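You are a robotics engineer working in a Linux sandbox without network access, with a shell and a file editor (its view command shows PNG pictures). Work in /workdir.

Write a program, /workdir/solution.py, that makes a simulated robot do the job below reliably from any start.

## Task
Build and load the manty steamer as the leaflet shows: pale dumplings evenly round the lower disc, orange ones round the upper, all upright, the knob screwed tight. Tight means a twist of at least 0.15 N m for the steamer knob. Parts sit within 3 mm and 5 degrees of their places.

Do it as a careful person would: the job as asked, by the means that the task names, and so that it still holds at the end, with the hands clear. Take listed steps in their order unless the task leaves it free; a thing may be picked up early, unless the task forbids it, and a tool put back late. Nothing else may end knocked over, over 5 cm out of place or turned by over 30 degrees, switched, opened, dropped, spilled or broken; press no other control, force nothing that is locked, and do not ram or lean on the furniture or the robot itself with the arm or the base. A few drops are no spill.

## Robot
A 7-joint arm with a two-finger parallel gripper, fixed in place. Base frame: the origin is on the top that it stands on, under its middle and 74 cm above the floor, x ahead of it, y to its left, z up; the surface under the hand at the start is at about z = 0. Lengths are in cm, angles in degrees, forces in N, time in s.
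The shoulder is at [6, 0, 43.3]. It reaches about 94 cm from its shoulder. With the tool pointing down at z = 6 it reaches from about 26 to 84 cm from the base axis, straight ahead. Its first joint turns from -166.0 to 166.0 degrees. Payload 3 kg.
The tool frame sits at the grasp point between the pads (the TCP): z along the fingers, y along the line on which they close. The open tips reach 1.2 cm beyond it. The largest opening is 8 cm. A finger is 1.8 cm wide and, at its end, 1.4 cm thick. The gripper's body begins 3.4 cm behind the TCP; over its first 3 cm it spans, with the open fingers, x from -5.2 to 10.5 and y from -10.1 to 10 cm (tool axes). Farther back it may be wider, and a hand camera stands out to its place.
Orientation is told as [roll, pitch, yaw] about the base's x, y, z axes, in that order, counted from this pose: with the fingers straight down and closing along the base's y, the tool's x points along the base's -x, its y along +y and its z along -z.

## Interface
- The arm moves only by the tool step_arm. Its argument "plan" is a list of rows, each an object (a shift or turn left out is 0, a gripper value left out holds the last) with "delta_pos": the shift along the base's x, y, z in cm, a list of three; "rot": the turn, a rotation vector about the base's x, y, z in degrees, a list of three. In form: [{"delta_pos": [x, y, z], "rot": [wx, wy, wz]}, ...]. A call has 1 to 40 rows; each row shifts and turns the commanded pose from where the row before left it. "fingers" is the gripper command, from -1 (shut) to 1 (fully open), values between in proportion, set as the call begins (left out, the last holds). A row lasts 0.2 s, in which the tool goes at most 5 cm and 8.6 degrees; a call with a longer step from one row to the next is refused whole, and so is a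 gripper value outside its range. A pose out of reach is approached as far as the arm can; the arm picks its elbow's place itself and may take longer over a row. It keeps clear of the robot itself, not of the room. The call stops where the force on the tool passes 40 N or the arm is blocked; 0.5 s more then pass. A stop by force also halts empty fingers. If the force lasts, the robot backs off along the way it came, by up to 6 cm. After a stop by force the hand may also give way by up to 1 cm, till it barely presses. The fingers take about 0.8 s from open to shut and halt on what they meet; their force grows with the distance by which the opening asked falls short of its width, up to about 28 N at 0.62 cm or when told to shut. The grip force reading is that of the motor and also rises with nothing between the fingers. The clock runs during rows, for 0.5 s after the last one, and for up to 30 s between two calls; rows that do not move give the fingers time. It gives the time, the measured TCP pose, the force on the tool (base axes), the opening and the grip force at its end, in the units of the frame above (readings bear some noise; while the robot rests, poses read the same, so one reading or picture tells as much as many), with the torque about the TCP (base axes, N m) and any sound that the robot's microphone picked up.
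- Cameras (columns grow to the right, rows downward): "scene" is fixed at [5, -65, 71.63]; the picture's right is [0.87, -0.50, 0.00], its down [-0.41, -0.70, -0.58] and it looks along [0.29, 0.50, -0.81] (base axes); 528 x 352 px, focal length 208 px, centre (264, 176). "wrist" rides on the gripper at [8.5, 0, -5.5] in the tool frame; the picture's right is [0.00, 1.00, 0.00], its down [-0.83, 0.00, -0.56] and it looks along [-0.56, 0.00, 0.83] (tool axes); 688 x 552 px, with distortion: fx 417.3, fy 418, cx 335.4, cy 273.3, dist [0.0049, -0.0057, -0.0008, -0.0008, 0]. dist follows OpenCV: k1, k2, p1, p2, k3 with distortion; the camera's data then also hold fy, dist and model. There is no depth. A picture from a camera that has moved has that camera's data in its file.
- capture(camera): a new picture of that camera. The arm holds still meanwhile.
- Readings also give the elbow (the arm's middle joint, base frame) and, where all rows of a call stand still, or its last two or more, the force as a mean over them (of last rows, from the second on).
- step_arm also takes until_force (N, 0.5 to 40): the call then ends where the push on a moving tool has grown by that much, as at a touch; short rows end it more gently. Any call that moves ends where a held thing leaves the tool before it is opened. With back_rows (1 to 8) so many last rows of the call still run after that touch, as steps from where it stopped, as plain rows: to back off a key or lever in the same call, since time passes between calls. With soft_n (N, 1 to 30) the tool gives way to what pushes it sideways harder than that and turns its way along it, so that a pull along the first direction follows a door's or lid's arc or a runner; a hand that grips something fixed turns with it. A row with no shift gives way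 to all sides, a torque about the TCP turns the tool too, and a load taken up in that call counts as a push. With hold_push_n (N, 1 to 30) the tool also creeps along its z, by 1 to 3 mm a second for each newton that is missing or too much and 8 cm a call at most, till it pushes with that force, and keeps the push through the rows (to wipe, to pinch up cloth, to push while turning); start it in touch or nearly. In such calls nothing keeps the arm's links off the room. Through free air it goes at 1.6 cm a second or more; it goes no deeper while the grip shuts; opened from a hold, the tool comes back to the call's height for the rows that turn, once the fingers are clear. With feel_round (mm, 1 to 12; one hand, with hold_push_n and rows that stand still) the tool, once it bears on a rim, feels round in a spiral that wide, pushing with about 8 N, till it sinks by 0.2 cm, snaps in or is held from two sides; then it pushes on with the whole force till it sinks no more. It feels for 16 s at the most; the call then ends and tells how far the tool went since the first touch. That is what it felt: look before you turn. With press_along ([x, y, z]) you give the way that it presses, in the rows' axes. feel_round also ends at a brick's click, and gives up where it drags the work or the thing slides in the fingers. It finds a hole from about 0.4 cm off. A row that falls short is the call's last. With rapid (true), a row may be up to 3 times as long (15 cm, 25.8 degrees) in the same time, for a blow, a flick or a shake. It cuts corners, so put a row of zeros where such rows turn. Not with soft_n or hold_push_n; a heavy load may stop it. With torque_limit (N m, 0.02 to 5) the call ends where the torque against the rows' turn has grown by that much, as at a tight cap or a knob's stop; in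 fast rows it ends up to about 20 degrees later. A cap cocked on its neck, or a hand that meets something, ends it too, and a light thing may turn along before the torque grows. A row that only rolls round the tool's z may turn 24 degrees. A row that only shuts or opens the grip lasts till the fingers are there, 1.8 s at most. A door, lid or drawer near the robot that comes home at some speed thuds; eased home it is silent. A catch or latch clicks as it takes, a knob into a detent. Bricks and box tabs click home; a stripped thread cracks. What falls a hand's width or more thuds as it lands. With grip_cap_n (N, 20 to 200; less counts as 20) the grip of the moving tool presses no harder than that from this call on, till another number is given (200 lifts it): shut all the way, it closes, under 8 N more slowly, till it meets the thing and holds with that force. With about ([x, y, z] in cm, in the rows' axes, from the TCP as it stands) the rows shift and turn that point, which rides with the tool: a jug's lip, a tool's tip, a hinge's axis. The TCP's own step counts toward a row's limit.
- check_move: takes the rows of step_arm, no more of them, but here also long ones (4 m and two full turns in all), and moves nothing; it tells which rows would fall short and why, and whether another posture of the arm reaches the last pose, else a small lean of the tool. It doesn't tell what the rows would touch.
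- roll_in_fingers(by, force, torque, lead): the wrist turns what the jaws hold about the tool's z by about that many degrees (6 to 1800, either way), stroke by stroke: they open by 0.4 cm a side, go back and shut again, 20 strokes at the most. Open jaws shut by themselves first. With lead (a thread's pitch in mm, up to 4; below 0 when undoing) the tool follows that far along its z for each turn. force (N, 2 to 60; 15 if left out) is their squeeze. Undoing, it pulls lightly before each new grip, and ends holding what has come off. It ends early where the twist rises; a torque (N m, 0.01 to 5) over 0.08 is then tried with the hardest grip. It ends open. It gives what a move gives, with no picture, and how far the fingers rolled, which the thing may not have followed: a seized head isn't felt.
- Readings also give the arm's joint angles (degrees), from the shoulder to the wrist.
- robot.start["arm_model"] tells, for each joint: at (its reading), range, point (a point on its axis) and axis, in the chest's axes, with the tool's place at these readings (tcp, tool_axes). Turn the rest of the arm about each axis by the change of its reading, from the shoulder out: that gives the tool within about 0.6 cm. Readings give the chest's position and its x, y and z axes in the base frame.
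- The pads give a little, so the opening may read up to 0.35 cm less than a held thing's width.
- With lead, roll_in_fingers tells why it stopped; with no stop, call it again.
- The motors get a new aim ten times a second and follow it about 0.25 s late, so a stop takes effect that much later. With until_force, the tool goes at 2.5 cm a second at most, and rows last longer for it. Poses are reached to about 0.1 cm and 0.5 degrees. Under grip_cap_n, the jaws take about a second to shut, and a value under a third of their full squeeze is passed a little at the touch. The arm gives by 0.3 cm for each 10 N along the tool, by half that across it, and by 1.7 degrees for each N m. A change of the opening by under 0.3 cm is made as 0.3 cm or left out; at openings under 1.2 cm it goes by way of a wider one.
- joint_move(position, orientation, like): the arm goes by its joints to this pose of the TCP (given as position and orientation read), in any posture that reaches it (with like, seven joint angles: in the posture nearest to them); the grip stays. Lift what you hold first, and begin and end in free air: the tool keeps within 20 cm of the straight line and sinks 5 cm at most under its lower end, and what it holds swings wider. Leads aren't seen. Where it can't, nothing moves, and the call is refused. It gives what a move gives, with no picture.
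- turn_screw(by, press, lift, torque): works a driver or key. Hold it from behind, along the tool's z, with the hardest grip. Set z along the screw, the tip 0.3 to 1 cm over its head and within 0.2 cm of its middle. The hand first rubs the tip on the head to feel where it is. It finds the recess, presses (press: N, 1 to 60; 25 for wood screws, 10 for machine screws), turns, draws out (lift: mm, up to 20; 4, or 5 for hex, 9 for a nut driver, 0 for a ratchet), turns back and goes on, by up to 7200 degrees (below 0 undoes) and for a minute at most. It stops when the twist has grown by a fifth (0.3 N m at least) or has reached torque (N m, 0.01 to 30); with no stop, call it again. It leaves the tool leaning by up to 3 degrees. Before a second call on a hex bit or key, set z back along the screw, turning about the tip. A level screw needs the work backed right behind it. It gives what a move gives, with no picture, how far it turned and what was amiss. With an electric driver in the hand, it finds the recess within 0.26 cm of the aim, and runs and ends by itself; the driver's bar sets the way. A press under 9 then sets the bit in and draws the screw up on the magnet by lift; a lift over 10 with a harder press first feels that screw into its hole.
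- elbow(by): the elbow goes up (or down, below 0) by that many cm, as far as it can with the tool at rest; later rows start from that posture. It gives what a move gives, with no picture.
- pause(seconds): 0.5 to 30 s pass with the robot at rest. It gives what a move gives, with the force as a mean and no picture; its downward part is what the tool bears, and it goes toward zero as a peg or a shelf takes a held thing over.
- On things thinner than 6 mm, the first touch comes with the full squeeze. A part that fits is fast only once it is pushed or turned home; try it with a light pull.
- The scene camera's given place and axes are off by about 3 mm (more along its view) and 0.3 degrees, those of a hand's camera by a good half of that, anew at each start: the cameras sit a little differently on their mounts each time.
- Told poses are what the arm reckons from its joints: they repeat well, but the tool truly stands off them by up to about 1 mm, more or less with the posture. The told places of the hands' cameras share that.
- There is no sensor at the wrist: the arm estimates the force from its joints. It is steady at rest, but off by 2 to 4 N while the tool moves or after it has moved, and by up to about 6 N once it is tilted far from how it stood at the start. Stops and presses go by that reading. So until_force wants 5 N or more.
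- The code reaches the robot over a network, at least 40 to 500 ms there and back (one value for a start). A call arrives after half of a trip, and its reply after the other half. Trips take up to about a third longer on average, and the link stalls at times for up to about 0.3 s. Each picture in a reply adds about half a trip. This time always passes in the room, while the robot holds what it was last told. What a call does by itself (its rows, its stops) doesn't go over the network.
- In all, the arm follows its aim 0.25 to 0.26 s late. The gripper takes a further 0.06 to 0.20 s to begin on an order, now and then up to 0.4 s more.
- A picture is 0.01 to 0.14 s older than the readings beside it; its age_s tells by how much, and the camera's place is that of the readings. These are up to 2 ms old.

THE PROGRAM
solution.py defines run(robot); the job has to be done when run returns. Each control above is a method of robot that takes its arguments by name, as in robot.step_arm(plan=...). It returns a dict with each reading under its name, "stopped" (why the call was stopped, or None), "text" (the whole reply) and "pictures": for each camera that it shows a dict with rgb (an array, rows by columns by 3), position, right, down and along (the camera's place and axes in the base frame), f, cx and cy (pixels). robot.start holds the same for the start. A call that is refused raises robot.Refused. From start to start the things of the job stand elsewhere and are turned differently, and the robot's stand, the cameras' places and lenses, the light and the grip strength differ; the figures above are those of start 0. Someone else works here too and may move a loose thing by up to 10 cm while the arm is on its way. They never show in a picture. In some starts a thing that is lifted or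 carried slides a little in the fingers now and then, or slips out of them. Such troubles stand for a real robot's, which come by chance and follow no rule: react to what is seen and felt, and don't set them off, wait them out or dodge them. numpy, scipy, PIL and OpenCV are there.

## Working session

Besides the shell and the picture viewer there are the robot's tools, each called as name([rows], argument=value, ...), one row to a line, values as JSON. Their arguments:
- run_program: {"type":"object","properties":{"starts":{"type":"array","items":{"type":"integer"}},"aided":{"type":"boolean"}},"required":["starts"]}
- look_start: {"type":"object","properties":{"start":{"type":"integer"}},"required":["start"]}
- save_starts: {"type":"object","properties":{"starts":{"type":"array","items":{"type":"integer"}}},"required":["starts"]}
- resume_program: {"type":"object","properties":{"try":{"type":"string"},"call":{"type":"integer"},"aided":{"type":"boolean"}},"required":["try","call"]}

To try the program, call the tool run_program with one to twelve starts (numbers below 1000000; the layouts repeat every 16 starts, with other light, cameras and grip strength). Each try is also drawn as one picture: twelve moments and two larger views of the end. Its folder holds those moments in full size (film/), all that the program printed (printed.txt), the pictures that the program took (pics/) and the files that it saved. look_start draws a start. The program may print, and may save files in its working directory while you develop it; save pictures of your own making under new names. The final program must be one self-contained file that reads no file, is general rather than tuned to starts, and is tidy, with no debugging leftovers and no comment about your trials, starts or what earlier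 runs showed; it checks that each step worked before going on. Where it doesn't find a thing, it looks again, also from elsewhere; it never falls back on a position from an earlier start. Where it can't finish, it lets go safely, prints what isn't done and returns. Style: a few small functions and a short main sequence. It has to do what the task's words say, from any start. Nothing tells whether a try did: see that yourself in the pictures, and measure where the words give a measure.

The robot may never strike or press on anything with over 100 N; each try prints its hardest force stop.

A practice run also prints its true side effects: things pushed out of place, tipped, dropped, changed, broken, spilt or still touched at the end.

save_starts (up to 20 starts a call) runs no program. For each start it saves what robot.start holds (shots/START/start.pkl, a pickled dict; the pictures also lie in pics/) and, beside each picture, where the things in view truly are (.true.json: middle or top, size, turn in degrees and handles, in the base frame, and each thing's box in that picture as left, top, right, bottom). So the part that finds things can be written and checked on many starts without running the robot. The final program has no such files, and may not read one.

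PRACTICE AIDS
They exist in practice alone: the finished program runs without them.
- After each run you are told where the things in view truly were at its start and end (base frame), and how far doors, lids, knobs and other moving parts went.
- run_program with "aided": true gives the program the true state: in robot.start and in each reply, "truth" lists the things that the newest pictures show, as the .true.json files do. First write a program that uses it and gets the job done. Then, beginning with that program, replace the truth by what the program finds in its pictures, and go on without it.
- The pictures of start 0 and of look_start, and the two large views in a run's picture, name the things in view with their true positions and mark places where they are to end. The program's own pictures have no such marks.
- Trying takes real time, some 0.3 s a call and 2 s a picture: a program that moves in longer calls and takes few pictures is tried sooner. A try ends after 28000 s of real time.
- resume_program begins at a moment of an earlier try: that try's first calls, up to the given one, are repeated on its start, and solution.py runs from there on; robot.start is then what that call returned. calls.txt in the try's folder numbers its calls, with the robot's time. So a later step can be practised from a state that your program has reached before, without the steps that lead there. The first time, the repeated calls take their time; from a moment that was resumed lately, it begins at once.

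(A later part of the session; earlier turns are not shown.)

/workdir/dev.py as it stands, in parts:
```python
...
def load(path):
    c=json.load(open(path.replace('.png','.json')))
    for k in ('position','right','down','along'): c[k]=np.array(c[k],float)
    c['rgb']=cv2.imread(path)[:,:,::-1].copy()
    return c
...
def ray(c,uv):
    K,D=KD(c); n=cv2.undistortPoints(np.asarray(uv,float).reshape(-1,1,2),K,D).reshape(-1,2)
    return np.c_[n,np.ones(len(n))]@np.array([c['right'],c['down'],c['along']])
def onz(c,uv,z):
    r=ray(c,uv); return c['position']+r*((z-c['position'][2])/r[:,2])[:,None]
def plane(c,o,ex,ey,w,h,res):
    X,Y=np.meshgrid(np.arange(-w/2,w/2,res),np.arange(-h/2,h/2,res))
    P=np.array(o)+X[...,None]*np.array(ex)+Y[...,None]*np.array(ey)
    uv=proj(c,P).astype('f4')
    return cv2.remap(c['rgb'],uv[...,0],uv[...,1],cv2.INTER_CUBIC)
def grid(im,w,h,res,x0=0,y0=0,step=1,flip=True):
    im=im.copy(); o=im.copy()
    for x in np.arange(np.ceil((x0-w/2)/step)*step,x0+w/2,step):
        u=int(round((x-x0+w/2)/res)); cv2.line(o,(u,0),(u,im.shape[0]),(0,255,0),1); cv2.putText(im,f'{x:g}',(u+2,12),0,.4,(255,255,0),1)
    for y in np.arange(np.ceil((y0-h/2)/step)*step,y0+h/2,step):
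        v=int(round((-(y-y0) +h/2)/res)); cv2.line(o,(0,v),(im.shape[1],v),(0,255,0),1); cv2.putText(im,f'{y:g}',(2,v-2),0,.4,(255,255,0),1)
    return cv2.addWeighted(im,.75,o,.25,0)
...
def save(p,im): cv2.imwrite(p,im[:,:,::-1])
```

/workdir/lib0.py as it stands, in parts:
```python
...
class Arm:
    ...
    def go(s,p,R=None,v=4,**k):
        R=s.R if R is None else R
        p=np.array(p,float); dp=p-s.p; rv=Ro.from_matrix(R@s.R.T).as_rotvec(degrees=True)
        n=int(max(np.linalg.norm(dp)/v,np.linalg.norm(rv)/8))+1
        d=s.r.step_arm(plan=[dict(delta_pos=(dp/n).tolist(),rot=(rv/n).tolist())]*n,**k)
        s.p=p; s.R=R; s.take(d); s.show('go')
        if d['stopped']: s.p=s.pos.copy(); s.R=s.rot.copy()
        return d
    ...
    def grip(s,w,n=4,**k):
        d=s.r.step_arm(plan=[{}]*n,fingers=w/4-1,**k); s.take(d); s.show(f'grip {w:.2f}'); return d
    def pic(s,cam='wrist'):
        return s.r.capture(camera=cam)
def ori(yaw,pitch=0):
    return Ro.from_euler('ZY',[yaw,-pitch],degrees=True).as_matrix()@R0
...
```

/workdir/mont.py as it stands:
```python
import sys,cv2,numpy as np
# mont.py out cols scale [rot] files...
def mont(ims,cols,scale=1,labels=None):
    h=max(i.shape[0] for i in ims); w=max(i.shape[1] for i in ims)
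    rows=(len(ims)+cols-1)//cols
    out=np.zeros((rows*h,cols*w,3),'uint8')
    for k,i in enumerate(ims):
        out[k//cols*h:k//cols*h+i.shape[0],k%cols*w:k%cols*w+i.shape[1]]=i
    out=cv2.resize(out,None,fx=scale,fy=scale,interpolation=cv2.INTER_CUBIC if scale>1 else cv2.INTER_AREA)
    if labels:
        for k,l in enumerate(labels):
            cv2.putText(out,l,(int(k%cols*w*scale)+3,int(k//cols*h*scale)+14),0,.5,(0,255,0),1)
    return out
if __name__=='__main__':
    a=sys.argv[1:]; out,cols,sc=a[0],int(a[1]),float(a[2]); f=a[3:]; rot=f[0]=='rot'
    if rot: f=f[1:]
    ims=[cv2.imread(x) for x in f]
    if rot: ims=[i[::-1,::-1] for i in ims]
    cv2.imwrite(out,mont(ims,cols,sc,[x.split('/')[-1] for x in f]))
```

View /workdir/v/a.png

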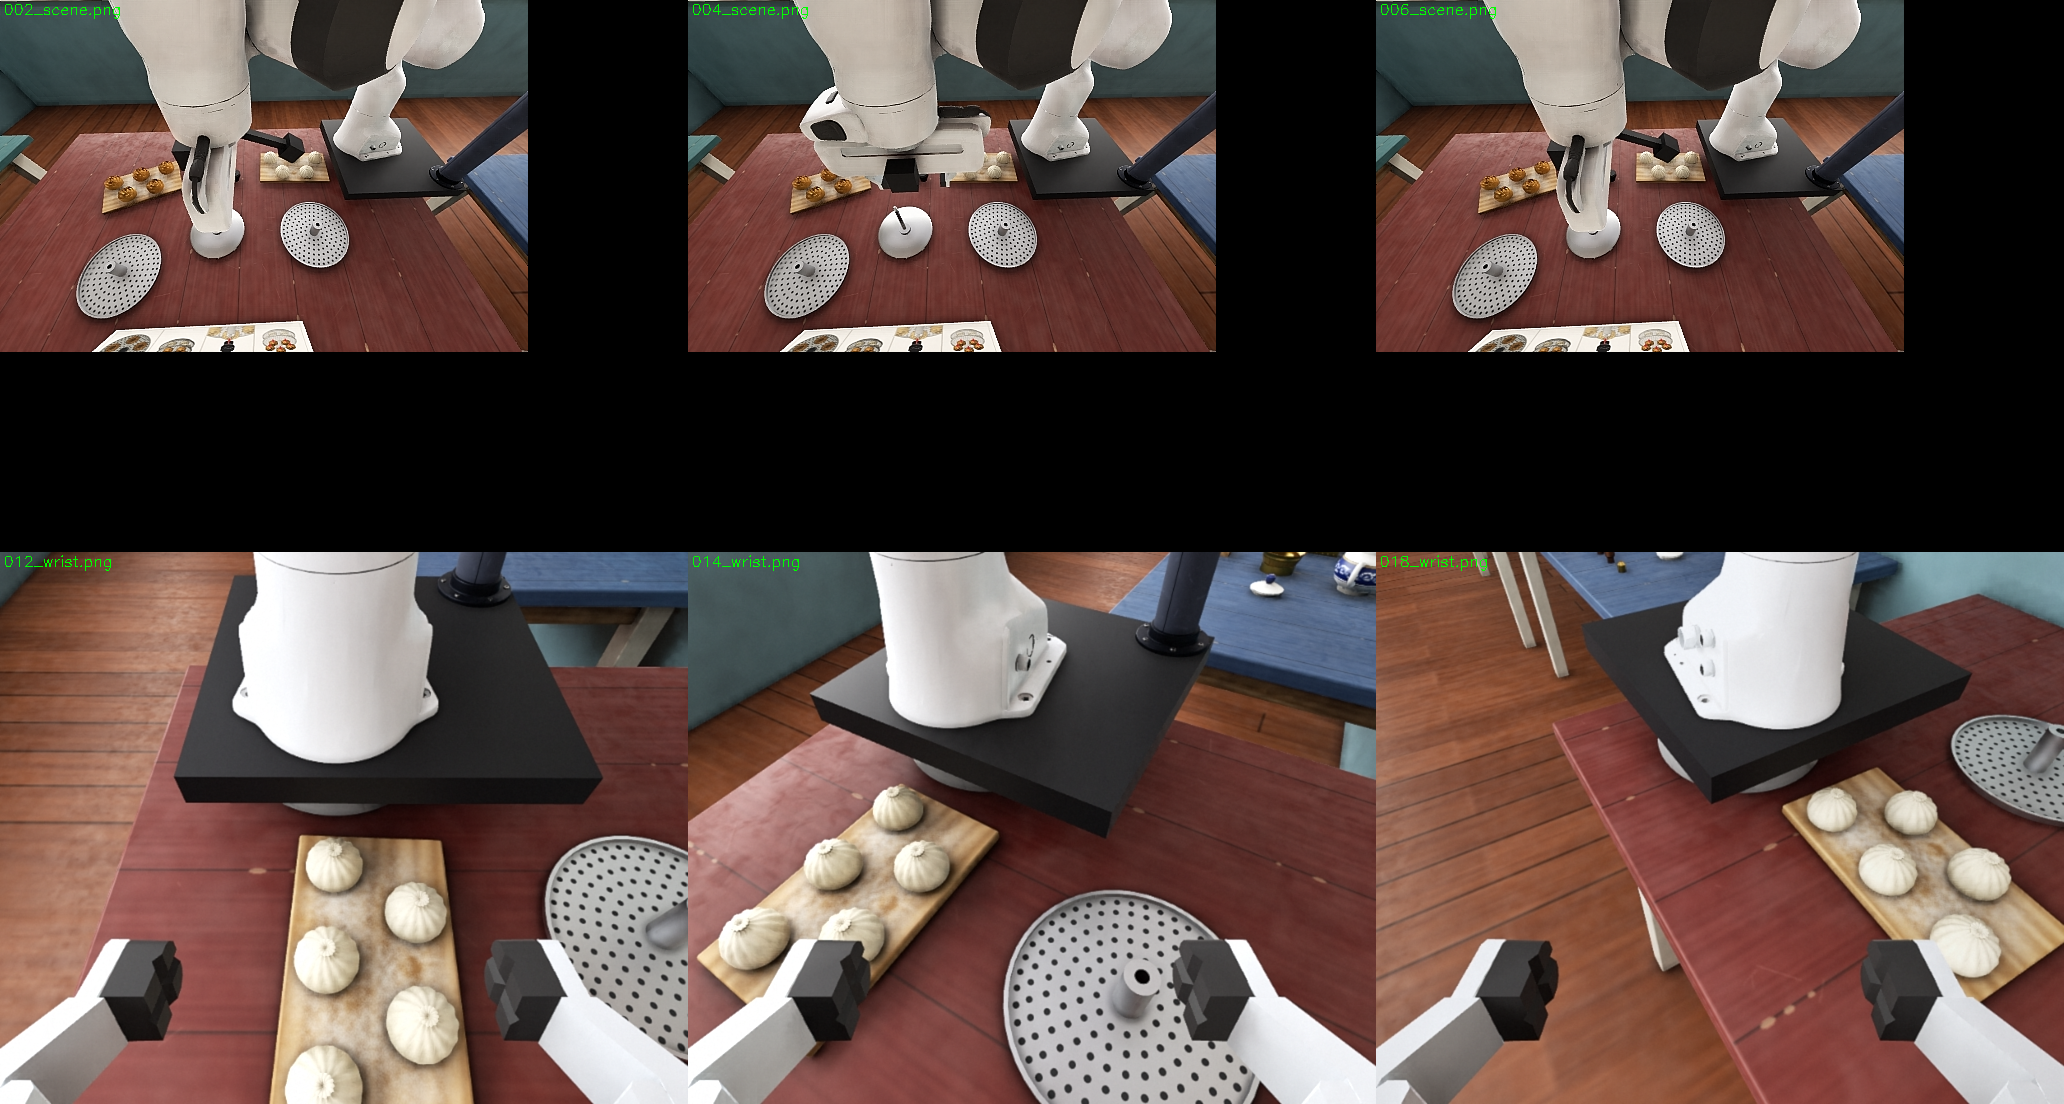

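```bash
cd /workdir && cat >> dev.py <<'E'
def tri(obs):
    A=np.zeros((3,3)); b=np.zeros(3)
    for c,uv in obs:
        r=ray(c,[uv])[0]; r/=np.linalg.norm(r); M=np.eye(3)-np.outer(r,r); A+=M; b+=M@c['position']
    return np.linalg.solve(A,b).round(2)
E
cat > t3.py <<'E'
from dev import *
P='runs/004_start2/pics/'
a,b,c=[load(P+f'{k}_wrist.png') for k in ('012','014','018')]
print(tri([(a,(174,224)),(b,(123,143)),(c,(337,225))]))
print(tri([(a,(183,250)),(c,(335,250))]))
print(tri([(a,(602,226)),(b,(425,260)),(c,(596,122))]))
print(tri([(a,(584,252)),(b,(419,285))]))
print(tri([(a,(234,24)),(c,(208,72))]))
print(onz(b,[(525,86),(485,85)],10), onz(a,[(335,211)],10))
s=load(P+'002_scene.png'); s2=load(P+'004_scene.png')
i1=grid(plane(s,[45-2,32,32+10],[-1,0,0],[0,0,-1],30,26,.04),30,26,.04,2,10,2)
i2=grid(plane(s2,[45,32+3,32+10],[-1,0,0],[0,0,-1],30,26,.04),30,26,.04,0,10,2)
save('v/a.png',np.hstack([i1,i2]))
E
python3 t3.py
```

```text
[ 14.53 -12.84  10.13]
[ 14.56 -13.02   7.15]
[14.43 21.51 10.08]
[14.52 21.53  6.91]
[-18.91 -12.77  10.66]
[[-19.84477463  21.23759895  10.        ]
 [-17.60447077  16.75034624  10.        ]] [[12.76373499 -0.02377214 10.        ]]
```

View /workdir/v/a.png

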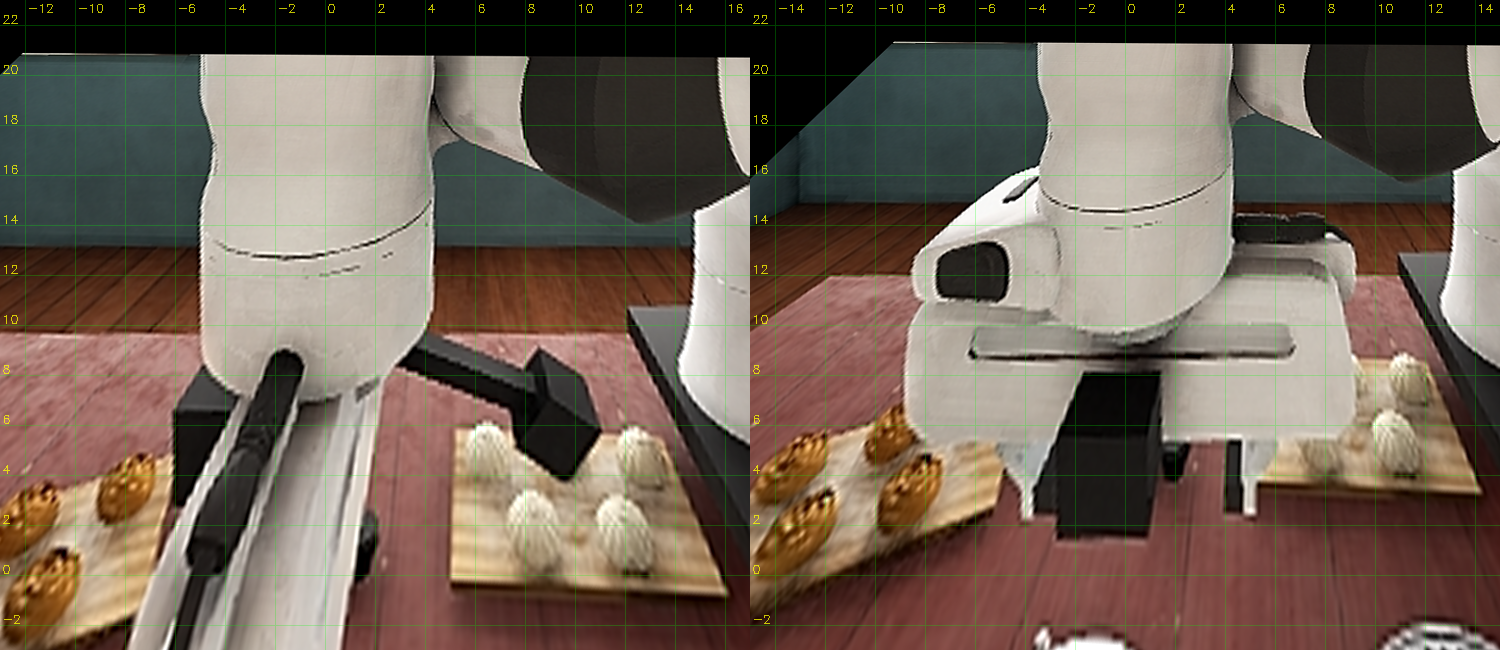

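```bash
cd /workdir && cat lib0.py > solution.py; cat >> solution.py <<'E'
def run(robot):
    a=Arm(robot)
    T=robot.start['truth']
    cam=np.array(robot.start['pictures']['scene']['position'])
    p=np.array([45,25,30.]); 
    y=p+[0,0,5]-cam; y/=np.linalg.norm(y); y=-y
    x=np.array([-1.,0,0]); x-=y*(x@y); x/=np.linalg.norm(x)
    a.go(p,np.c_[x,y,np.cross(x,y)]); a.pic('scene')
    a.go([45,10,25],ori(0))
    for xy,ws in (((35.4,-0.7),[5.1,5.0,4.9]),((31.4,6.4),[4.8,4.7,4.6]),((73.8,3.0),[5.1,5.0,4.9]),((75.3,11.2),[4.8,4.7,4.6])):
        a.go([*xy,12],ori(0),fingers=.55)
        a.go([*xy,2.65],ori(0)); 
        for w in ws:
            a.grip(5.6); a.grip(w,5)
            a.go([*xy,4.5],v=1); 
            d=a.pic()
            print([(t['name'],t['centre'],t['size'],t['tilt']) for t in d['truth'] if np.hypot(*(np.array(t['centre'][:2])-xy))<2])
            a.go([*xy,2.65],v=1)
        a.grip(6.2)
        a.go([*xy,12],ori(0)); a.pic()
    print('\n'*3000)
E
```

```text
(no output)
```

run_program(starts=[2], aided=true)

```text
start 2: the program ran to its end; ended at 97 s after 83 calls; force stops 0; side effects: none; picture: runs/005_start2/film.png
truly, at the start (base frame, cm): steamer stand middle [52.9, 26.9, 7.4], turned 31.0 degrees; steamer disc middle [24.0, 28.4, 2.8], turned 19.0 degrees; meat dumpling middle [18.1, -0.1, 3.1], turned -2.0 degrees; meat dumpling middle [26.7, -0.6, 3.1], turned 48.0 degrees; meat dumpling middle [35.4, -0.7, 3.1], turned 98.0 degrees; meat dumpling middle [22.7, 6.8, 3.1], turned 148.0 degrees; meat dumpling middle [31.4, 6.4, 3.1], turned -162.0 degrees; steamer disc middle [77.0, 37.2, 2.8], turned 2.0 degrees; pumpkin dumpling middle [73.8, 3.0, 2.8], turned 21.0 degrees; pumpkin dumpling middle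 [81.9, 5.9, 2.8], turned 71.0 degrees; pumpkin dumpling middle [89.9, 9.2, 2.8], turned 121.0 degrees; pumpkin dumpling middle [75.3, 11.2, 2.8], turned 171.0 degrees; pumpkin dumpling middle [83.5, 14.2, 2.8], turned -139.0 degrees; steamer knob middle [48.5, 7.3, 1.9], turned -30.0 degrees; meat dumpling board middle [26.9, 3.0, 0.6], turned -2.0 degrees; pumpkin dumpling board middle [80.6, 9.2, 0.6], turned 21.0 degrees
truly, at the end (base frame, cm): steamer stand middle [52.9, 26.9, 7.4], turned 31.0 degrees; steamer disc middle [24.0, 28.4, 2.8], turned 19.0 degrees; meat dumpling middle [18.2, -0.1, 3.1], turned -2.0 degrees; meat dumpling middle [26.7, -0.6, 3.1], turned 48.0 degrees; meat dumpling middle [35.4, -0.7, 3.1], turned 101.0 degrees; meat dumpling middle [22.7, 6.8, 3.1], turned 148.0 degrees; meat dumpling middle [31.3, 6.4, 3.1], turned -165.0 degrees; steamer disc middle [77.0, 37.2, 2.8], turned 2.0 degrees; pumpkin dumpling middle [73.9, 3.0, 2.8], turned 15.0 degrees; pumpkin dumpling middle [81.9, 5.9, 2.8], turned 71.0 degrees; pumpkin dumpling middle [89.9, 9.2, 2.8], turned 121.0 degrees; pumpkin dumpling middle [75.3, 11.2, 2.8], turned 170.0 degrees; pumpkin dumpling middle [83.5, 14.2, 2.8], turned -139.0 degrees; steamer knob middle [48.5, 7.3, 1.9], turned -30.0 degrees; pumpkin dumpling board middle [80.6, 9.2, 0.6], turned 21.0 degrees
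```

```bash
cd /workdir; grep -v '^$' runs/005_start2/printed.txt | sed -e 's/ M \[[^]]*\]//' -e 's/\[[^]]*\] None/None/' | grep -v 'grip 5.6' | cut -c1-150 | awk '/^go/{if(!g){next}} {g=/^grip/; print}'; P=runs/005_start2/pics; ls $P | grep png | xargs; python3 - <<'E'
from dev import *
import glob
from mont import mont
P='runs/005_start2/pics/'
s=load(sorted(glob.glob(P+'*scene.png'))[1])
p=np.array([45,25,30.]); y=p+[0,0,5]-s['position']; y/=-np.linalg.norm(y); x=np.array([-1.,0,0]); x-=y*(x@y); x/=np.linalg.norm(x); z=np.cross(x,y)
save('v/a.png',grid(plane(s,p+2*x-8*z,x,z,22,22,.03),22,22,.03,2,8,1))
w=sorted(glob.glob(P+'*wrist.png'))
save('v/b.png',mont([load(w[i])['rgb'] for i in (1,7,8,9,15,16)],3,.8))
E
```

```text
grip 5.10 10.0 [35.4, -0.72, 2.65] [0.1, 0.0, -0.2] F [0.6, 0.3, -0.4] w 5.1 g 0.0 None ['mean force: [0.71, 0.23, -0.32]']
go 11.0 [35.38, -0.73, 4.52] [0.1, -0.1, -0.2] F [0.1, 0.2, -0.2] w 5.1 g 0.1 None []
[('meat dumpling', [35.4, -0.7, 3.1], [5.1, 5.1, 3.7], 0)]
grip 5.00 15.6 [35.42, -0.7, 2.61] [0.1, 0.0, -0.1] F [-0.1, 0.8, 0.5] w 5.02 g 0.1 None ['mean force: [-0.09, 0.77, 0.55]']
go 16.6 [35.38, -0.72, 4.46] [0.1, -0.1, -0.2] F [0.0, 0.0, -0.2] w 5.0 g 0.2 None []
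[('meat dumpling', [35.3, -0.6, 3.1], [5.1, 5.1, 3.7], 0)]
grip 4.90 21.2 [35.4, -0.7, 2.63] [0.1, 0.0, -0.1] F [0.5, 1.2, -0.6] w 4.89 g 0.6 None ['mean force: [0.47, 1.12, -0.57]']
go 22.2 [35.41, -0.71, 4.45] [0.1, 0.0, -0.1] F [-0.2, 0.2, -0.1] w 4.91 g 0.1 None []
[('meat dumpling', [35.4, -0.7, 4.9], [5.1, 5.1, 3.7], 0)]
grip 6.20 25.0 [35.41, -0.7, 2.66] [0.1, 0.0, -0.1] F [-0.4, -0.5, -0.4] w 6.21 g 0.0 None ['mean force: [-0.51, -0.48, -0.42]']
go 26.2 [35.36, -0.71, 11.97] [0.1, -0.1, -0.2] F [0.4, -0.1, -1.3] w 6.21 g 0.1 None []
grip 4.80 32.3 [31.42, 6.37, 2.62] [0.1, 0.0, -0.1] F [0.0, 0.0, -0.6] w 4.75 g 1.3 [-2.4, 44.4, 19.7, 163.0, 29.1, -28.8, -13.9] stopped in row 4: th
go 33.3 [31.38, 6.32, 4.46] [0.1, 0.0, -0.1] F [0.8, 0.2, 0.4] w 4.72 g 0.8 None []
[('meat dumpling', [31.4, 6.3, 4.9], [5.1, 5.1, 3.7], 0)]
grip 4.70 37.5 [31.36, 6.41, 2.58] [0.1, 0.0, -0.1] F [-1.3, 0.4, -0.1] w 4.16 g 9.3 [-2.3, 44.5, 19.5, 163.0, 28.8, -28.9, -13.7] stopped in row 4: t
go 38.5 [31.33, 6.36, 4.39] [0.1, 0.0, -0.1] F [0.9, 0.2, -1.5] w 4.72 g 1.5 None []
[('meat dumpling', [31.4, 6.4, 4.3], [5.1, 5.1, 3.7], 0)]
grip 4.60 42.8 [31.39, 6.41, 2.6] [0.1, 0.0, -0.1] F [0.6, 0.2, -0.5] w 4.62 g 0.0 [-2.1, 44.4, 19.3, 163.1, 28.6, -28.8, -13.4] stopped in row 3: the
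go 44.3 [31.32, 6.39, 4.47] [0.0, 0.0, -0.1] F [0.4, 0.0, 0.1] w 4.62 g 0.1 None []
[('meat dumpling', [31.3, 6.4, 3.1], [5.1, 5.1, 3.7], 0)]
grip 6.20 47.6 [31.38, 6.41, 2.6] [0.1, -0.1, 0.0] F [0.0, 0.6, -0.3] w 6.18 g 0.1 None ['mean force: [0.02, 0.5, -0.06]']
go 48.8 [31.37, 6.4, 11.92] [0.1, -0.2, -0.1] F [-0.8, 0.3, -0.7] w 6.18 g 0.0 None []
grip 5.10 56.6 [73.72, 3.0, 2.61] [0.1, -0.1, 0.0] F [1.2, 1.2, -0.1] w 5.08 g 0.0 None ['mean force: [1.18, 1.27, -0.19]']
go 57.6 [73.64, 3.02, 4.42] [0.1, -0.1, 0.0] F [1.0, 0.2, -1.4] w 5.08 g 0.2 None []
[('pumpkin dumpling', [73.8, 3.0, 2.8], [5.1, 5.1, 3.2], 0)]
grip 5.00 62.1 [73.7, 3.03, 2.61] [0.1, -0.1, 0.0] F [0.0, 0.2, -0.5] w 5.02 g 0.8 None ['mean force: [0.04, 0.25, -0.45]']
go 63.1 [73.73, 3.05, 4.42] [0.1, -0.1, 0.0] F [0.3, 0.3, -0.7] w 5.02 g 0.9 None []
[('pumpkin dumpling', [73.9, 3.1, 4.6], [5.1, 5.1, 3.2], 0)]
grip 4.90 69.0 [73.73, 2.99, 2.62] [0.1, -0.1, -0.1] F [0.5, -0.5, 0.2] w 4.51 g 11.0 None ['mean force: [0.63, -0.48, 0.17]']
go 70.0 [73.73, 2.95, 4.42] [0.1, -0.1, -0.1] F [-0.1, -0.4, -0.8] w 4.91 g 0.2 None []
[('pumpkin dumpling', [73.9, 3.0, 2.8], [5.1, 5.1, 3.2], 0)]
grip 6.20 72.8 [73.73, 3.0, 2.65] [0.1, -0.1, -0.1] F [-0.4, 0.7, -0.3] w 6.16 g 0.1 None ['mean force: [-0.35, 0.65, -0.15]']
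go 74.0 [73.65, 3.01, 11.93] [0.1, -0.1, -0.1] F [-0.3, -0.2, -0.7] w 6.16 g 0.0 None []
grip 4.80 79.8 [75.2, 11.17, 2.63] [0.1, -0.1, -0.1] F [-0.4, -0.6, -0.7] w 4.81 g 1.6 [20.4, 65.6, -13.5, 79.2, 20.6, 37.4, -1.7] stopped in row 5: t
go 80.8 [75.15, 11.12, 4.4] [0.1, -0.1, -0.1] F [0.6, -0.5, -1.4] w 4.78 g 0.8 None []
[('pumpkin dumpling', [75.3, 11.1, 4.6], [5.1, 5.1, 3.2], 0)]
grip 4.70 85.5 [75.24, 11.14, 2.61] [0.1, -0.1, -0.1] F [0.3, -0.2, 0.2] w 4.75 g 1.7 None ['mean force: [0.25, -0.27, 0.22]']
go 86.5 [75.17, 11.16, 4.47] [0.1, -0.1, -0.1] F [1.9, -0.7, -0.9] w 4.75 g 1.3 None []
[('pumpkin dumpling', [75.3, 11.2, 4.7], [5.1, 5.1, 3.2], 0)]
grip 4.60 91.0 [75.19, 11.14, 2.64] [0.1, -0.1, -0.1] F [0.0, 0.5, 0.1] w 4.64 g 1.2 None ['mean force: [0.01, 0.5, 0.05]']
go 92.0 [75.21, 11.16, 4.41] [0.1, -0.1, -0.1] F [0.3, -0.2, 0.2] w 4.62 g 2.0 None []
[('pumpkin dumpling', [75.4, 11.2, 4.6], [5.1, 5.1, 3.2], 0)]
grip 6.20 95.0 [75.17, 11.19, 2.6] [0.1, -0.1, -0.1] F [-0.4, 0.3, 0.0] w 6.24 g 0.1 None ['mean force: [-0.45, 0.26, 0.04]']
go 96.4 [75.16, 11.15, 11.96] [0.1, -0.1, 0.0] F [1.2, 0.6, -1.3] w 6.24 g 0.0 None []
000_scene.png 000_wrist.png 002_scene.png 010_wrist.png 016_wrist.png 022_wrist.png 027_wrist.png 034_wrist.png 040_wrist.png 046_wrist.png 051_wrist.png 058_wrist.png 064_wrist.png 071_wrist.png 075_wrist.png 083_wrist.png 089_wrist.png 095_wrist.png 099_wrist.png
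```

View /workdir/v/a.png

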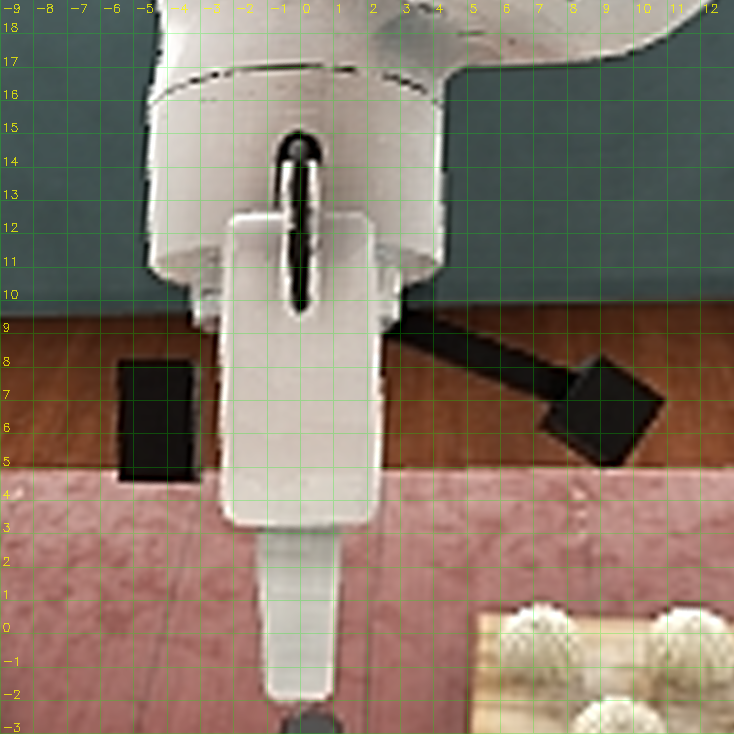

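View /workdir/v/b.png

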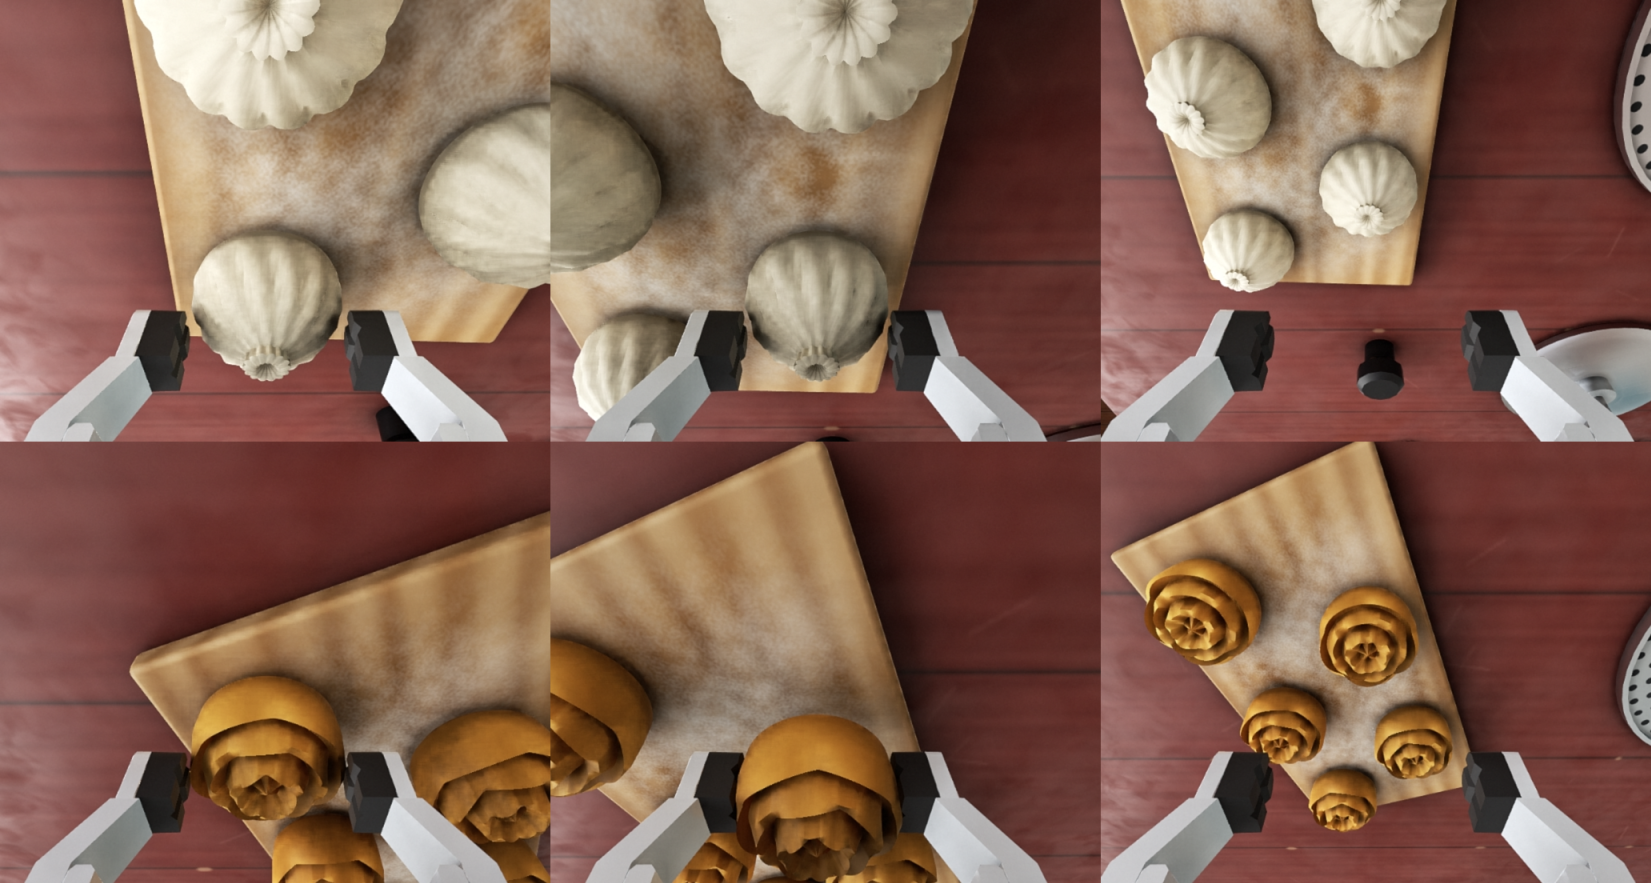

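```bash
cd /workdir && grep -v '^$' runs/005_start2/printed.txt | sed -e 's/ M \[[^]]*\]//' | sed -n '20,42p' | cut -c1-420;  grep 'grip 4.[89]0' runs/005_start2/printed.txt | tail -2
```

```text
grip 6.20 25.0 [35.41, -0.7, 2.66] [0.1, 0.0, -0.1] F [-0.4, -0.5, -0.4] w 6.21 g 0.0 [-0.3, 40.1, -1.7, 160.9, -3.4, -21.0, 1.7] None ['mean force: [-0.51, -0.48, -0.42]']
go 26.2 [35.36, -0.71, 11.97] [0.1, -0.1, -0.2] F [0.4, -0.1, -1.3] w 6.21 g 0.1 [-1.3, 15.1, -1.3, 170.7, -4.1, -5.9, 1.7] None []
go 28.2 [31.47, 6.43, 12.05] [-0.1, 0.0, -0.1] F [1.0, 1.8, 0.5] w 6.21 g 0.0 [2.3, 15.5, 22.0, 173.2, 37.6, -9.5, -13.6] None []
go 29.4 [31.42, 6.38, 2.69] [0.0, 0.1, -0.1] F [0.9, 0.6, -0.7] w 6.21 g 0.0 [-2.4, 44.2, 19.6, 163.0, 29.2, -28.6, -14.0] None []
grip 5.60 31.0 [31.42, 6.37, 2.63] [0.1, 0.0, -0.1] F [0.0, 0.1, -0.4] w 5.62 g 0.1 [-2.4, 44.4, 19.7, 163.0, 29.1, -28.8, -13.9] None ['mean force: [0.05, 0.11, -0.46]']
grip 4.80 32.3 [31.42, 6.37, 2.62] [0.1, 0.0, -0.1] F [0.0, 0.0, -0.6] w 4.75 g 1.3 [-2.4, 44.4, 19.7, 163.0, 29.1, -28.8, -13.9] stopped in row 4: the held thing left the tool; the commanded pose is now the measured one ['mean force: [-0.07, 0.06, -0.45]', 'stopped in row 4: the held thing left the tool; the commanded pose is now the measured one']
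go 33.3 [31.38, 6.32, 4.46] [0.1, 0.0, -0.1] F [0.8, 0.2, 0.4] w 4.72 g 0.8 [-2.4, 39.6, 20.5, 165.4, 30.1, -26.3, -13.6] None []
[('meat dumpling', [31.4, 6.3, 4.9], [5.1, 5.1, 3.7], 0)]
go 34.5 [31.38, 6.42, 2.61] [0.1, 0.0, -0.1] F [-1.5, 0.4, 0.0] w 4.72 g 0.9 [-2.2, 44.4, 19.5, 163.0, 28.9, -28.8, -13.7] None []
grip 5.60 36.2 [31.37, 6.41, 2.6] [0.1, 0.0, -0.1] F [-1.3, 0.4, 0.3] w 5.62 g 0.0 [-2.2, 44.4, 19.5, 163.1, 28.8, -28.9, -13.7] None ['mean force: [-1.27, 0.4, 0.23]']
grip 4.70 37.5 [31.36, 6.41, 2.58] [0.1, 0.0, -0.1] F [-1.3, 0.4, -0.1] w 4.16 g 9.3 [-2.3, 44.5, 19.5, 163.0, 28.8, -28.9, -13.7] stopped in row 4: the held thing left the tool; the commanded pose is now the measured one ['mean force: [-1.28, 0.39, 0.21]', 'stopped in row 4: the held thing left the tool; the commanded pose is now the measured one']
go 38.5 [31.33, 6.36, 4.39] [0.1, 0.0, -0.1] F [0.9, 0.2, -1.5] w 4.72 g 1.5 [-2.2, 39.7, 20.4, 165.4, 29.8, -26.4, -13.3] None []
[('meat dumpling', [31.4, 6.4, 4.3], [5.1, 5.1, 3.7], 0)]
go 39.7 [31.37, 6.39, 2.65] [0.1, 0.0, -0.1] F [-0.6, 0.0, 1.6] w 4.75 g 2.0 [-2.1, 44.3, 19.3, 163.1, 28.6, -28.7, -13.4] None []
grip 5.60 41.3 [31.37, 6.42, 2.54] [0.1, 0.0, -0.1] F [-0.1, 0.0, -0.1] w 5.64 g 0.0 [-2.1, 44.5, 19.3, 163.0, 28.5, -28.9, -13.5] None ['mean force: [-0.14, -0.02, 0.12]']
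grip 4.60 42.8 [31.39, 6.41, 2.6] [0.1, 0.0, -0.1] F [0.6, 0.2, -0.5] w 4.62 g 0.0 [-2.1, 44.4, 19.3, 163.1, 28.6, -28.8, -13.4] stopped in row 3: the held thing left the tool; the commanded pose is now the measured one ['mean force: [-0.04, -0.05, -0.17]', 'stopped in row 3: the held thing left the tool; the commanded pose is now the measured one']
go 44.3 [31.32, 6.39, 4.47] [0.0, 0.0, -0.1] F [0.4, 0.0, 0.1] w 4.62 g 0.1 [-2.0, 39.6, 20.2, 165.5, 29.6, -26.4, -13.0] None []
[('meat dumpling', [31.3, 6.4, 3.1], [5.1, 5.1, 3.7], 0)]
go 46.0 [31.39, 6.4, 2.68] [0.1, -0.1, 0.0] F [0.3, 0.4, 2.0] w 4.59 g 1.8 [-2.0, 44.2, 19.2, 163.3, 28.3, -28.9, -13.1] None []
grip 6.20 47.6 [31.38, 6.41, 2.6] [0.1, -0.1, 0.0] F [0.0, 0.6, -0.3] w 6.18 g 0.1 [-2.0, 44.5, 19.2, 163.1, 28.2, -29.1, -13.1] None ['mean force: [0.02, 0.5, -0.06]']
go 48.8 [31.37, 6.4, 11.92] [0.1, -0.2, -0.1] F [-0.8, 0.3, -0.7] w 6.18 g 0.0 [0.8, 16.1, 22.5, 173.7, 34.5, -10.7, -11.6] None []
go 51.8 [73.74, 2.99, 11.95] [0.0, 0.1, 0.0] F [0.3, -0.5, 0.0] w 6.18 g 0.0 [17.0, 50.0, -16.1, 93.6, 19.6, 39.3, -8.9] None []
go 53.1 [73.73, 2.99, 2.62] [0.1, -0.1, 0.0] F [1.1, 1.2, -0.2] w 6.18 g 0.1 [14.2, 62.1, -12.8, 86.5, 20.9, 33.6, -9.4] None []
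grip 4.90 69.0 [73.73, 2.99, 2.62] [0.1, -0.1, -0.1] F [0.5, -0.5, 0.2] M [0.05, -0.03, -0.03] w 4.51 g 11.0 [13.9, 62.0, -12.5, 86.6, 20.4, 33.5, -9.1] None ['mean force: [0.63, -0.48, 0.17]']
grip 4.80 79.8 [75.2, 11.17, 2.63] [0.1, -0.1, -0.1] F [-0.4, -0.6, -0.7] M [-0.04, -0.08, -0.02] w 4.81 g 1.6 [20.4, 65.6, -13.5, 79.2, 20.6, 37.4, -1.7] stopped in row 5: the held thing left the tool; the commanded pose is now the measured one ['mean force: [-0.48, -0.58, -0.69]', 'stopped in row 5: the held thing left the tool; the commanded pose is now the measured one']
```

```bash
cd /workdir && cat lib0.py > solution.py; cat >> solution.py <<'E'
def watch(a,w,n,**k):
    out=[]
    for i in range(n):
        d=a.r.step_arm(plan=[{}],fingers=w/4-1,**k); out.append(f"{d['gripper_width']:.2f}/{d['grasp_force']:.1f}"+('S' if d['stopped'] else ''))
    print('W',w,k,' '.join(out))
def tr(a,xy):
    d=a.pic()
    print('T',[t for t in d['truth'] if np.hypot(*(np.array(t['centre'][:2])-xy))<2])
def run(robot):
    a=Arm(robot)
    for xy,ws,k in (((35.4,-0.7),[5.3,5.0,4.7,4.4,4.1,3.8],{}),((31.4,6.4),[0],{}),((73.8,3.0),[5.3,4.5,5.3,4.3,5.3,4.1],{}),((75.3,11.2),[5.3,4.7,5.3,4.5,5.3,4.3,5.3,0],dict(grip_cap_n=20))):
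        a.go([*xy,12],ori(0),fingers=.55)
        a.go([*xy,2.65],ori(0)); 
        for w in ws:
            watch(a,w,2 if w>5.1 else 8,**k)
        a.go([*xy,4.5],v=1); tr(a,xy)
        a.go([*xy,2.65],v=1)
        a.grip(6.2)
        a.go([*xy,8],ori(0)); tr(a,xy)
    print('\n'*3000)
E
```

```text
(no output)
```

run_program(starts=[2], aided=true)

```text
start 2: the program ran to its end; ended at 139 s after 152 calls; force stops 1, the hardest at 40 N; side effects: mt meat broken; mt pumpkin broken; mt pumpkin broken; picture: runs/006_start2/film.png
truly, at the start (base frame, cm): steamer stand middle [52.9, 26.9, 7.4], turned 31.0 degrees; steamer disc middle [24.0, 28.4, 2.8], turned 19.0 degrees; meat dumpling middle [18.1, -0.1, 3.1], turned -2.0 degrees; meat dumpling middle [26.7, -0.6, 3.1], turned 48.0 degrees; meat dumpling middle [35.4, -0.7, 3.1], turned 98.0 degrees; meat dumpling middle [22.7, 6.8, 3.1], turned 148.0 degrees; meat dumpling middle [31.4, 6.4, 3.1], turned -162.0 degrees; steamer disc middle [77.0, 37.2, 2.8], turned 2.0 degrees; pumpkin dumpling middle [73.8, 3.0, 2.8], turned 21.0 degrees; pumpkin dumpling middle [81.9, 5.9, 2.8], turned 71.0 degrees; pumpkin dumpling middle [89.9, 9.2, 2.8], turned 121.0 degrees; pumpkin dumpling middle [75.3, 11.2, 2.8], turned 171.0 degrees; pumpkin dumpling middle [83.5, 14.2, 2.8], turned -139.0 degrees; steamer knob middle [48.5, 7.3, 1.9], turned -30.0 degrees; meat dumpling board middle [26.9, 3.0, 0.6], turned -2.0 degrees; pumpkin dumpling board middle [80.6, 9.2, 0.6], turned 21.0 degrees
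truly, at the end (base frame, cm): steamer stand middle [52.9, 26.9, 7.4], turned 31.0 degrees; steamer disc middle [24.0, 28.4, 2.8], turned 19.0 degrees; meat dumpling middle [18.2, -0.1, 3.1], turned -2.0 degrees; meat dumpling middle [26.7, -0.6, 3.1], turned 48.0 degrees; meat dumpling middle [35.4, -0.7, 3.1], turned 98.0 degrees; meat dumpling middle [22.7, 6.8, 3.1], turned 148.0 degrees; meat dumpling middle [31.5, 6.5, 3.1], turned -161.0 degrees; steamer disc middle [77.0, 37.2, 2.8], turned 2.0 degrees; pumpkin dumpling middle [73.9, 3.0, 2.8], turned 16.0 degrees; pumpkin dumpling middle [81.9, 5.9, 2.8], turned 71.0 degrees; pumpkin dumpling middle [90.0, 9.2, 2.8], turned 121.0 degrees; pumpkin dumpling middle [75.5, 11.2, 2.8], turned 165.0 degrees; pumpkin dumpling middle [83.5, 14.2, 2.8], turned -139.0 degrees; steamer knob middle [48.5, 7.3, 1.9], turned -30.0 degrees; pumpkin dumpling board middle [80.6, 9.2, 0.6], turned 21.0 degrees
```

```bash
cd /workdir && R=$(ls -d runs/* | tail -1); grep '^[WT]' $R/printed.txt; python3 mont.py v/a.png 4 .7 $(ls $R/pics/*wrist.png | tail -8)
```

```text
W 5.3 {} 5.29/0.1 5.29/0.0
W 5.0 {} 5.02/0.3 5.02/0.1 5.02/0.3 5.02/0.4 5.02/0.9 5.02/0.3 5.02/0.1 5.02/0.3
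W 4.7 {} 4.62/1.6S 4.59/1.8 4.59/1.9 4.59/1.9 4.59/1.7 4.59/1.3 4.59/1.6 4.59/1.4
W 4.4 {} 4.43/2.4 4.43/3.2 4.43/2.6 4.43/2.8 4.43/1.9 4.43/2.6 4.43/2.6 4.43/2.2
W 4.1 {} 4.24/4.3 4.24/4.3 4.24/4.7 4.24/5.0 4.24/4.8 4.24/4.3 4.24/5.0 4.24/4.6
W 3.8 {} 4.02/8.3 4.00/7.7 4.00/8.0 4.00/7.4 4.00/7.1 4.00/7.5 4.00/7.4 4.00/7.7
T [{'name': 'meat dumpling', 'centre': [35.4, -0.7, 4.9], 'size': [5.1, 5.1, 3.7], 'yaw': 98.0, 'tilt': 0, 'foot_top_z': [3.0, 6.7]}]
T [{'name': 'meat dumpling', 'centre': [35.4, -0.7, 3.1], 'size': [5.1, 5.1, 3.7], 'yaw': 98.0, 'tilt': 0, 'foot_top_z': [1.2, 4.9]}]
W 0 {} 3.43/15.5 3.05/16.7 2.81/16.5 2.65/16.8 2.62/16.5 2.62/16.1 2.62/16.1 2.62/16.4
T [{'name': 'meat dumpling', 'centre': [31.5, 6.4, 4.9], 'size': [5.1, 5.1, 3.7], 'yaw': -161.0, 'tilt': 0, 'foot_top_z': [3.1, 6.8]}]
T [{'name': 'meat dumpling', 'centre': [31.5, 6.5, 3.1], 'size': [5.1, 5.1, 3.7], 'yaw': -161.0, 'tilt': 0, 'foot_top_z': [1.2, 4.9]}]
W 5.3 {} 5.32/0.0 5.32/0.1
W 4.5 {} 4.56/5.0 4.08/11.2S 4.13/11.6 4.54/1.3 4.56/1.8 4.56/1.8 4.56/1.0 4.56/1.2
W 5.3 {} 5.24/0.0 5.24/0.1
W 4.3 {} 4.40/3.3 4.35/2.5 4.32/2.1 4.32/2.5 4.32/2.3 4.32/2.0 4.32/2.6 4.32/2.3
W 5.3 {} 5.32/0.1 5.32/0.1
W 4.1 {} 4.10/5.7 3.70/11.0S 4.16/2.0 4.16/2.3 4.16/2.3 4.16/2.5 4.16/1.8 4.16/2.1
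T [{'name': 'pumpkin dumpling', 'centre': [73.8, 3.0, 4.7], 'size': [5.1, 5.1, 3.2], 'yaw': 16.0, 'tilt': 0, 'foot_top_z': [3.1, 6.3]}]
T [{'name': 'pumpkin dumpling', 'centre': [73.9, 3.0, 2.8], 'size': [5.1, 5.1, 3.2], 'yaw': 16.0, 'tilt': 0, 'foot_top_z': [1.2, 4.4]}]
W 5.3 {'grip_cap_n': 20} 5.27/0.1 5.27/0.1
W 4.7 {'grip_cap_n': 20} 4.78/2.0 4.75/1.5 4.75/1.4 4.75/1.7 4.75/1.9 4.75/1.2 4.75/1.2 4.75/1.7
W 5.3 {'grip_cap_n': 20} 5.24/0.0 5.24/0.0
W 4.5 {'grip_cap_n': 20} 4.59/2.9 4.56/2.2 4.56/1.9 4.56/1.5 4.56/2.3 4.56/2.1 4.56/2.2 4.56/1.8
W 5.3 {'grip_cap_n': 20} 5.24/0.0 5.24/0.0
W 4.3 {'grip_cap_n': 20} 4.46/4.4 4.40/2.7 4.40/2.3 4.40/3.1 4.40/2.7 4.40/2.9 4.40/3.1 4.40/2.5
W 5.3 {'grip_cap_n': 20} 5.29/0.0 5.29/0.0
W 0 {'grip_cap_n': 20} 3.40/17.1 2.67/15.9 2.43/16.2 2.27/16.4 2.11/17.4 2.05/16.9 2.05/16.3 2.05/16.5
T [{'name': 'pumpkin dumpling', 'centre': [75.5, 11.2, 4.8], 'size': [5.1, 5.1, 3.2], 'yaw': 165.0, 'tilt': 0, 'foot_top_z': [3.2, 6.4]}]
T [{'name': 'pumpkin dumpling', 'centre': [75.5, 11.2, 2.8], 'size': [5.1, 5.1, 3.2], 'yaw': 165.0, 'tilt': 0, 'foot_top_z': [1.2, 4.4]}]
```

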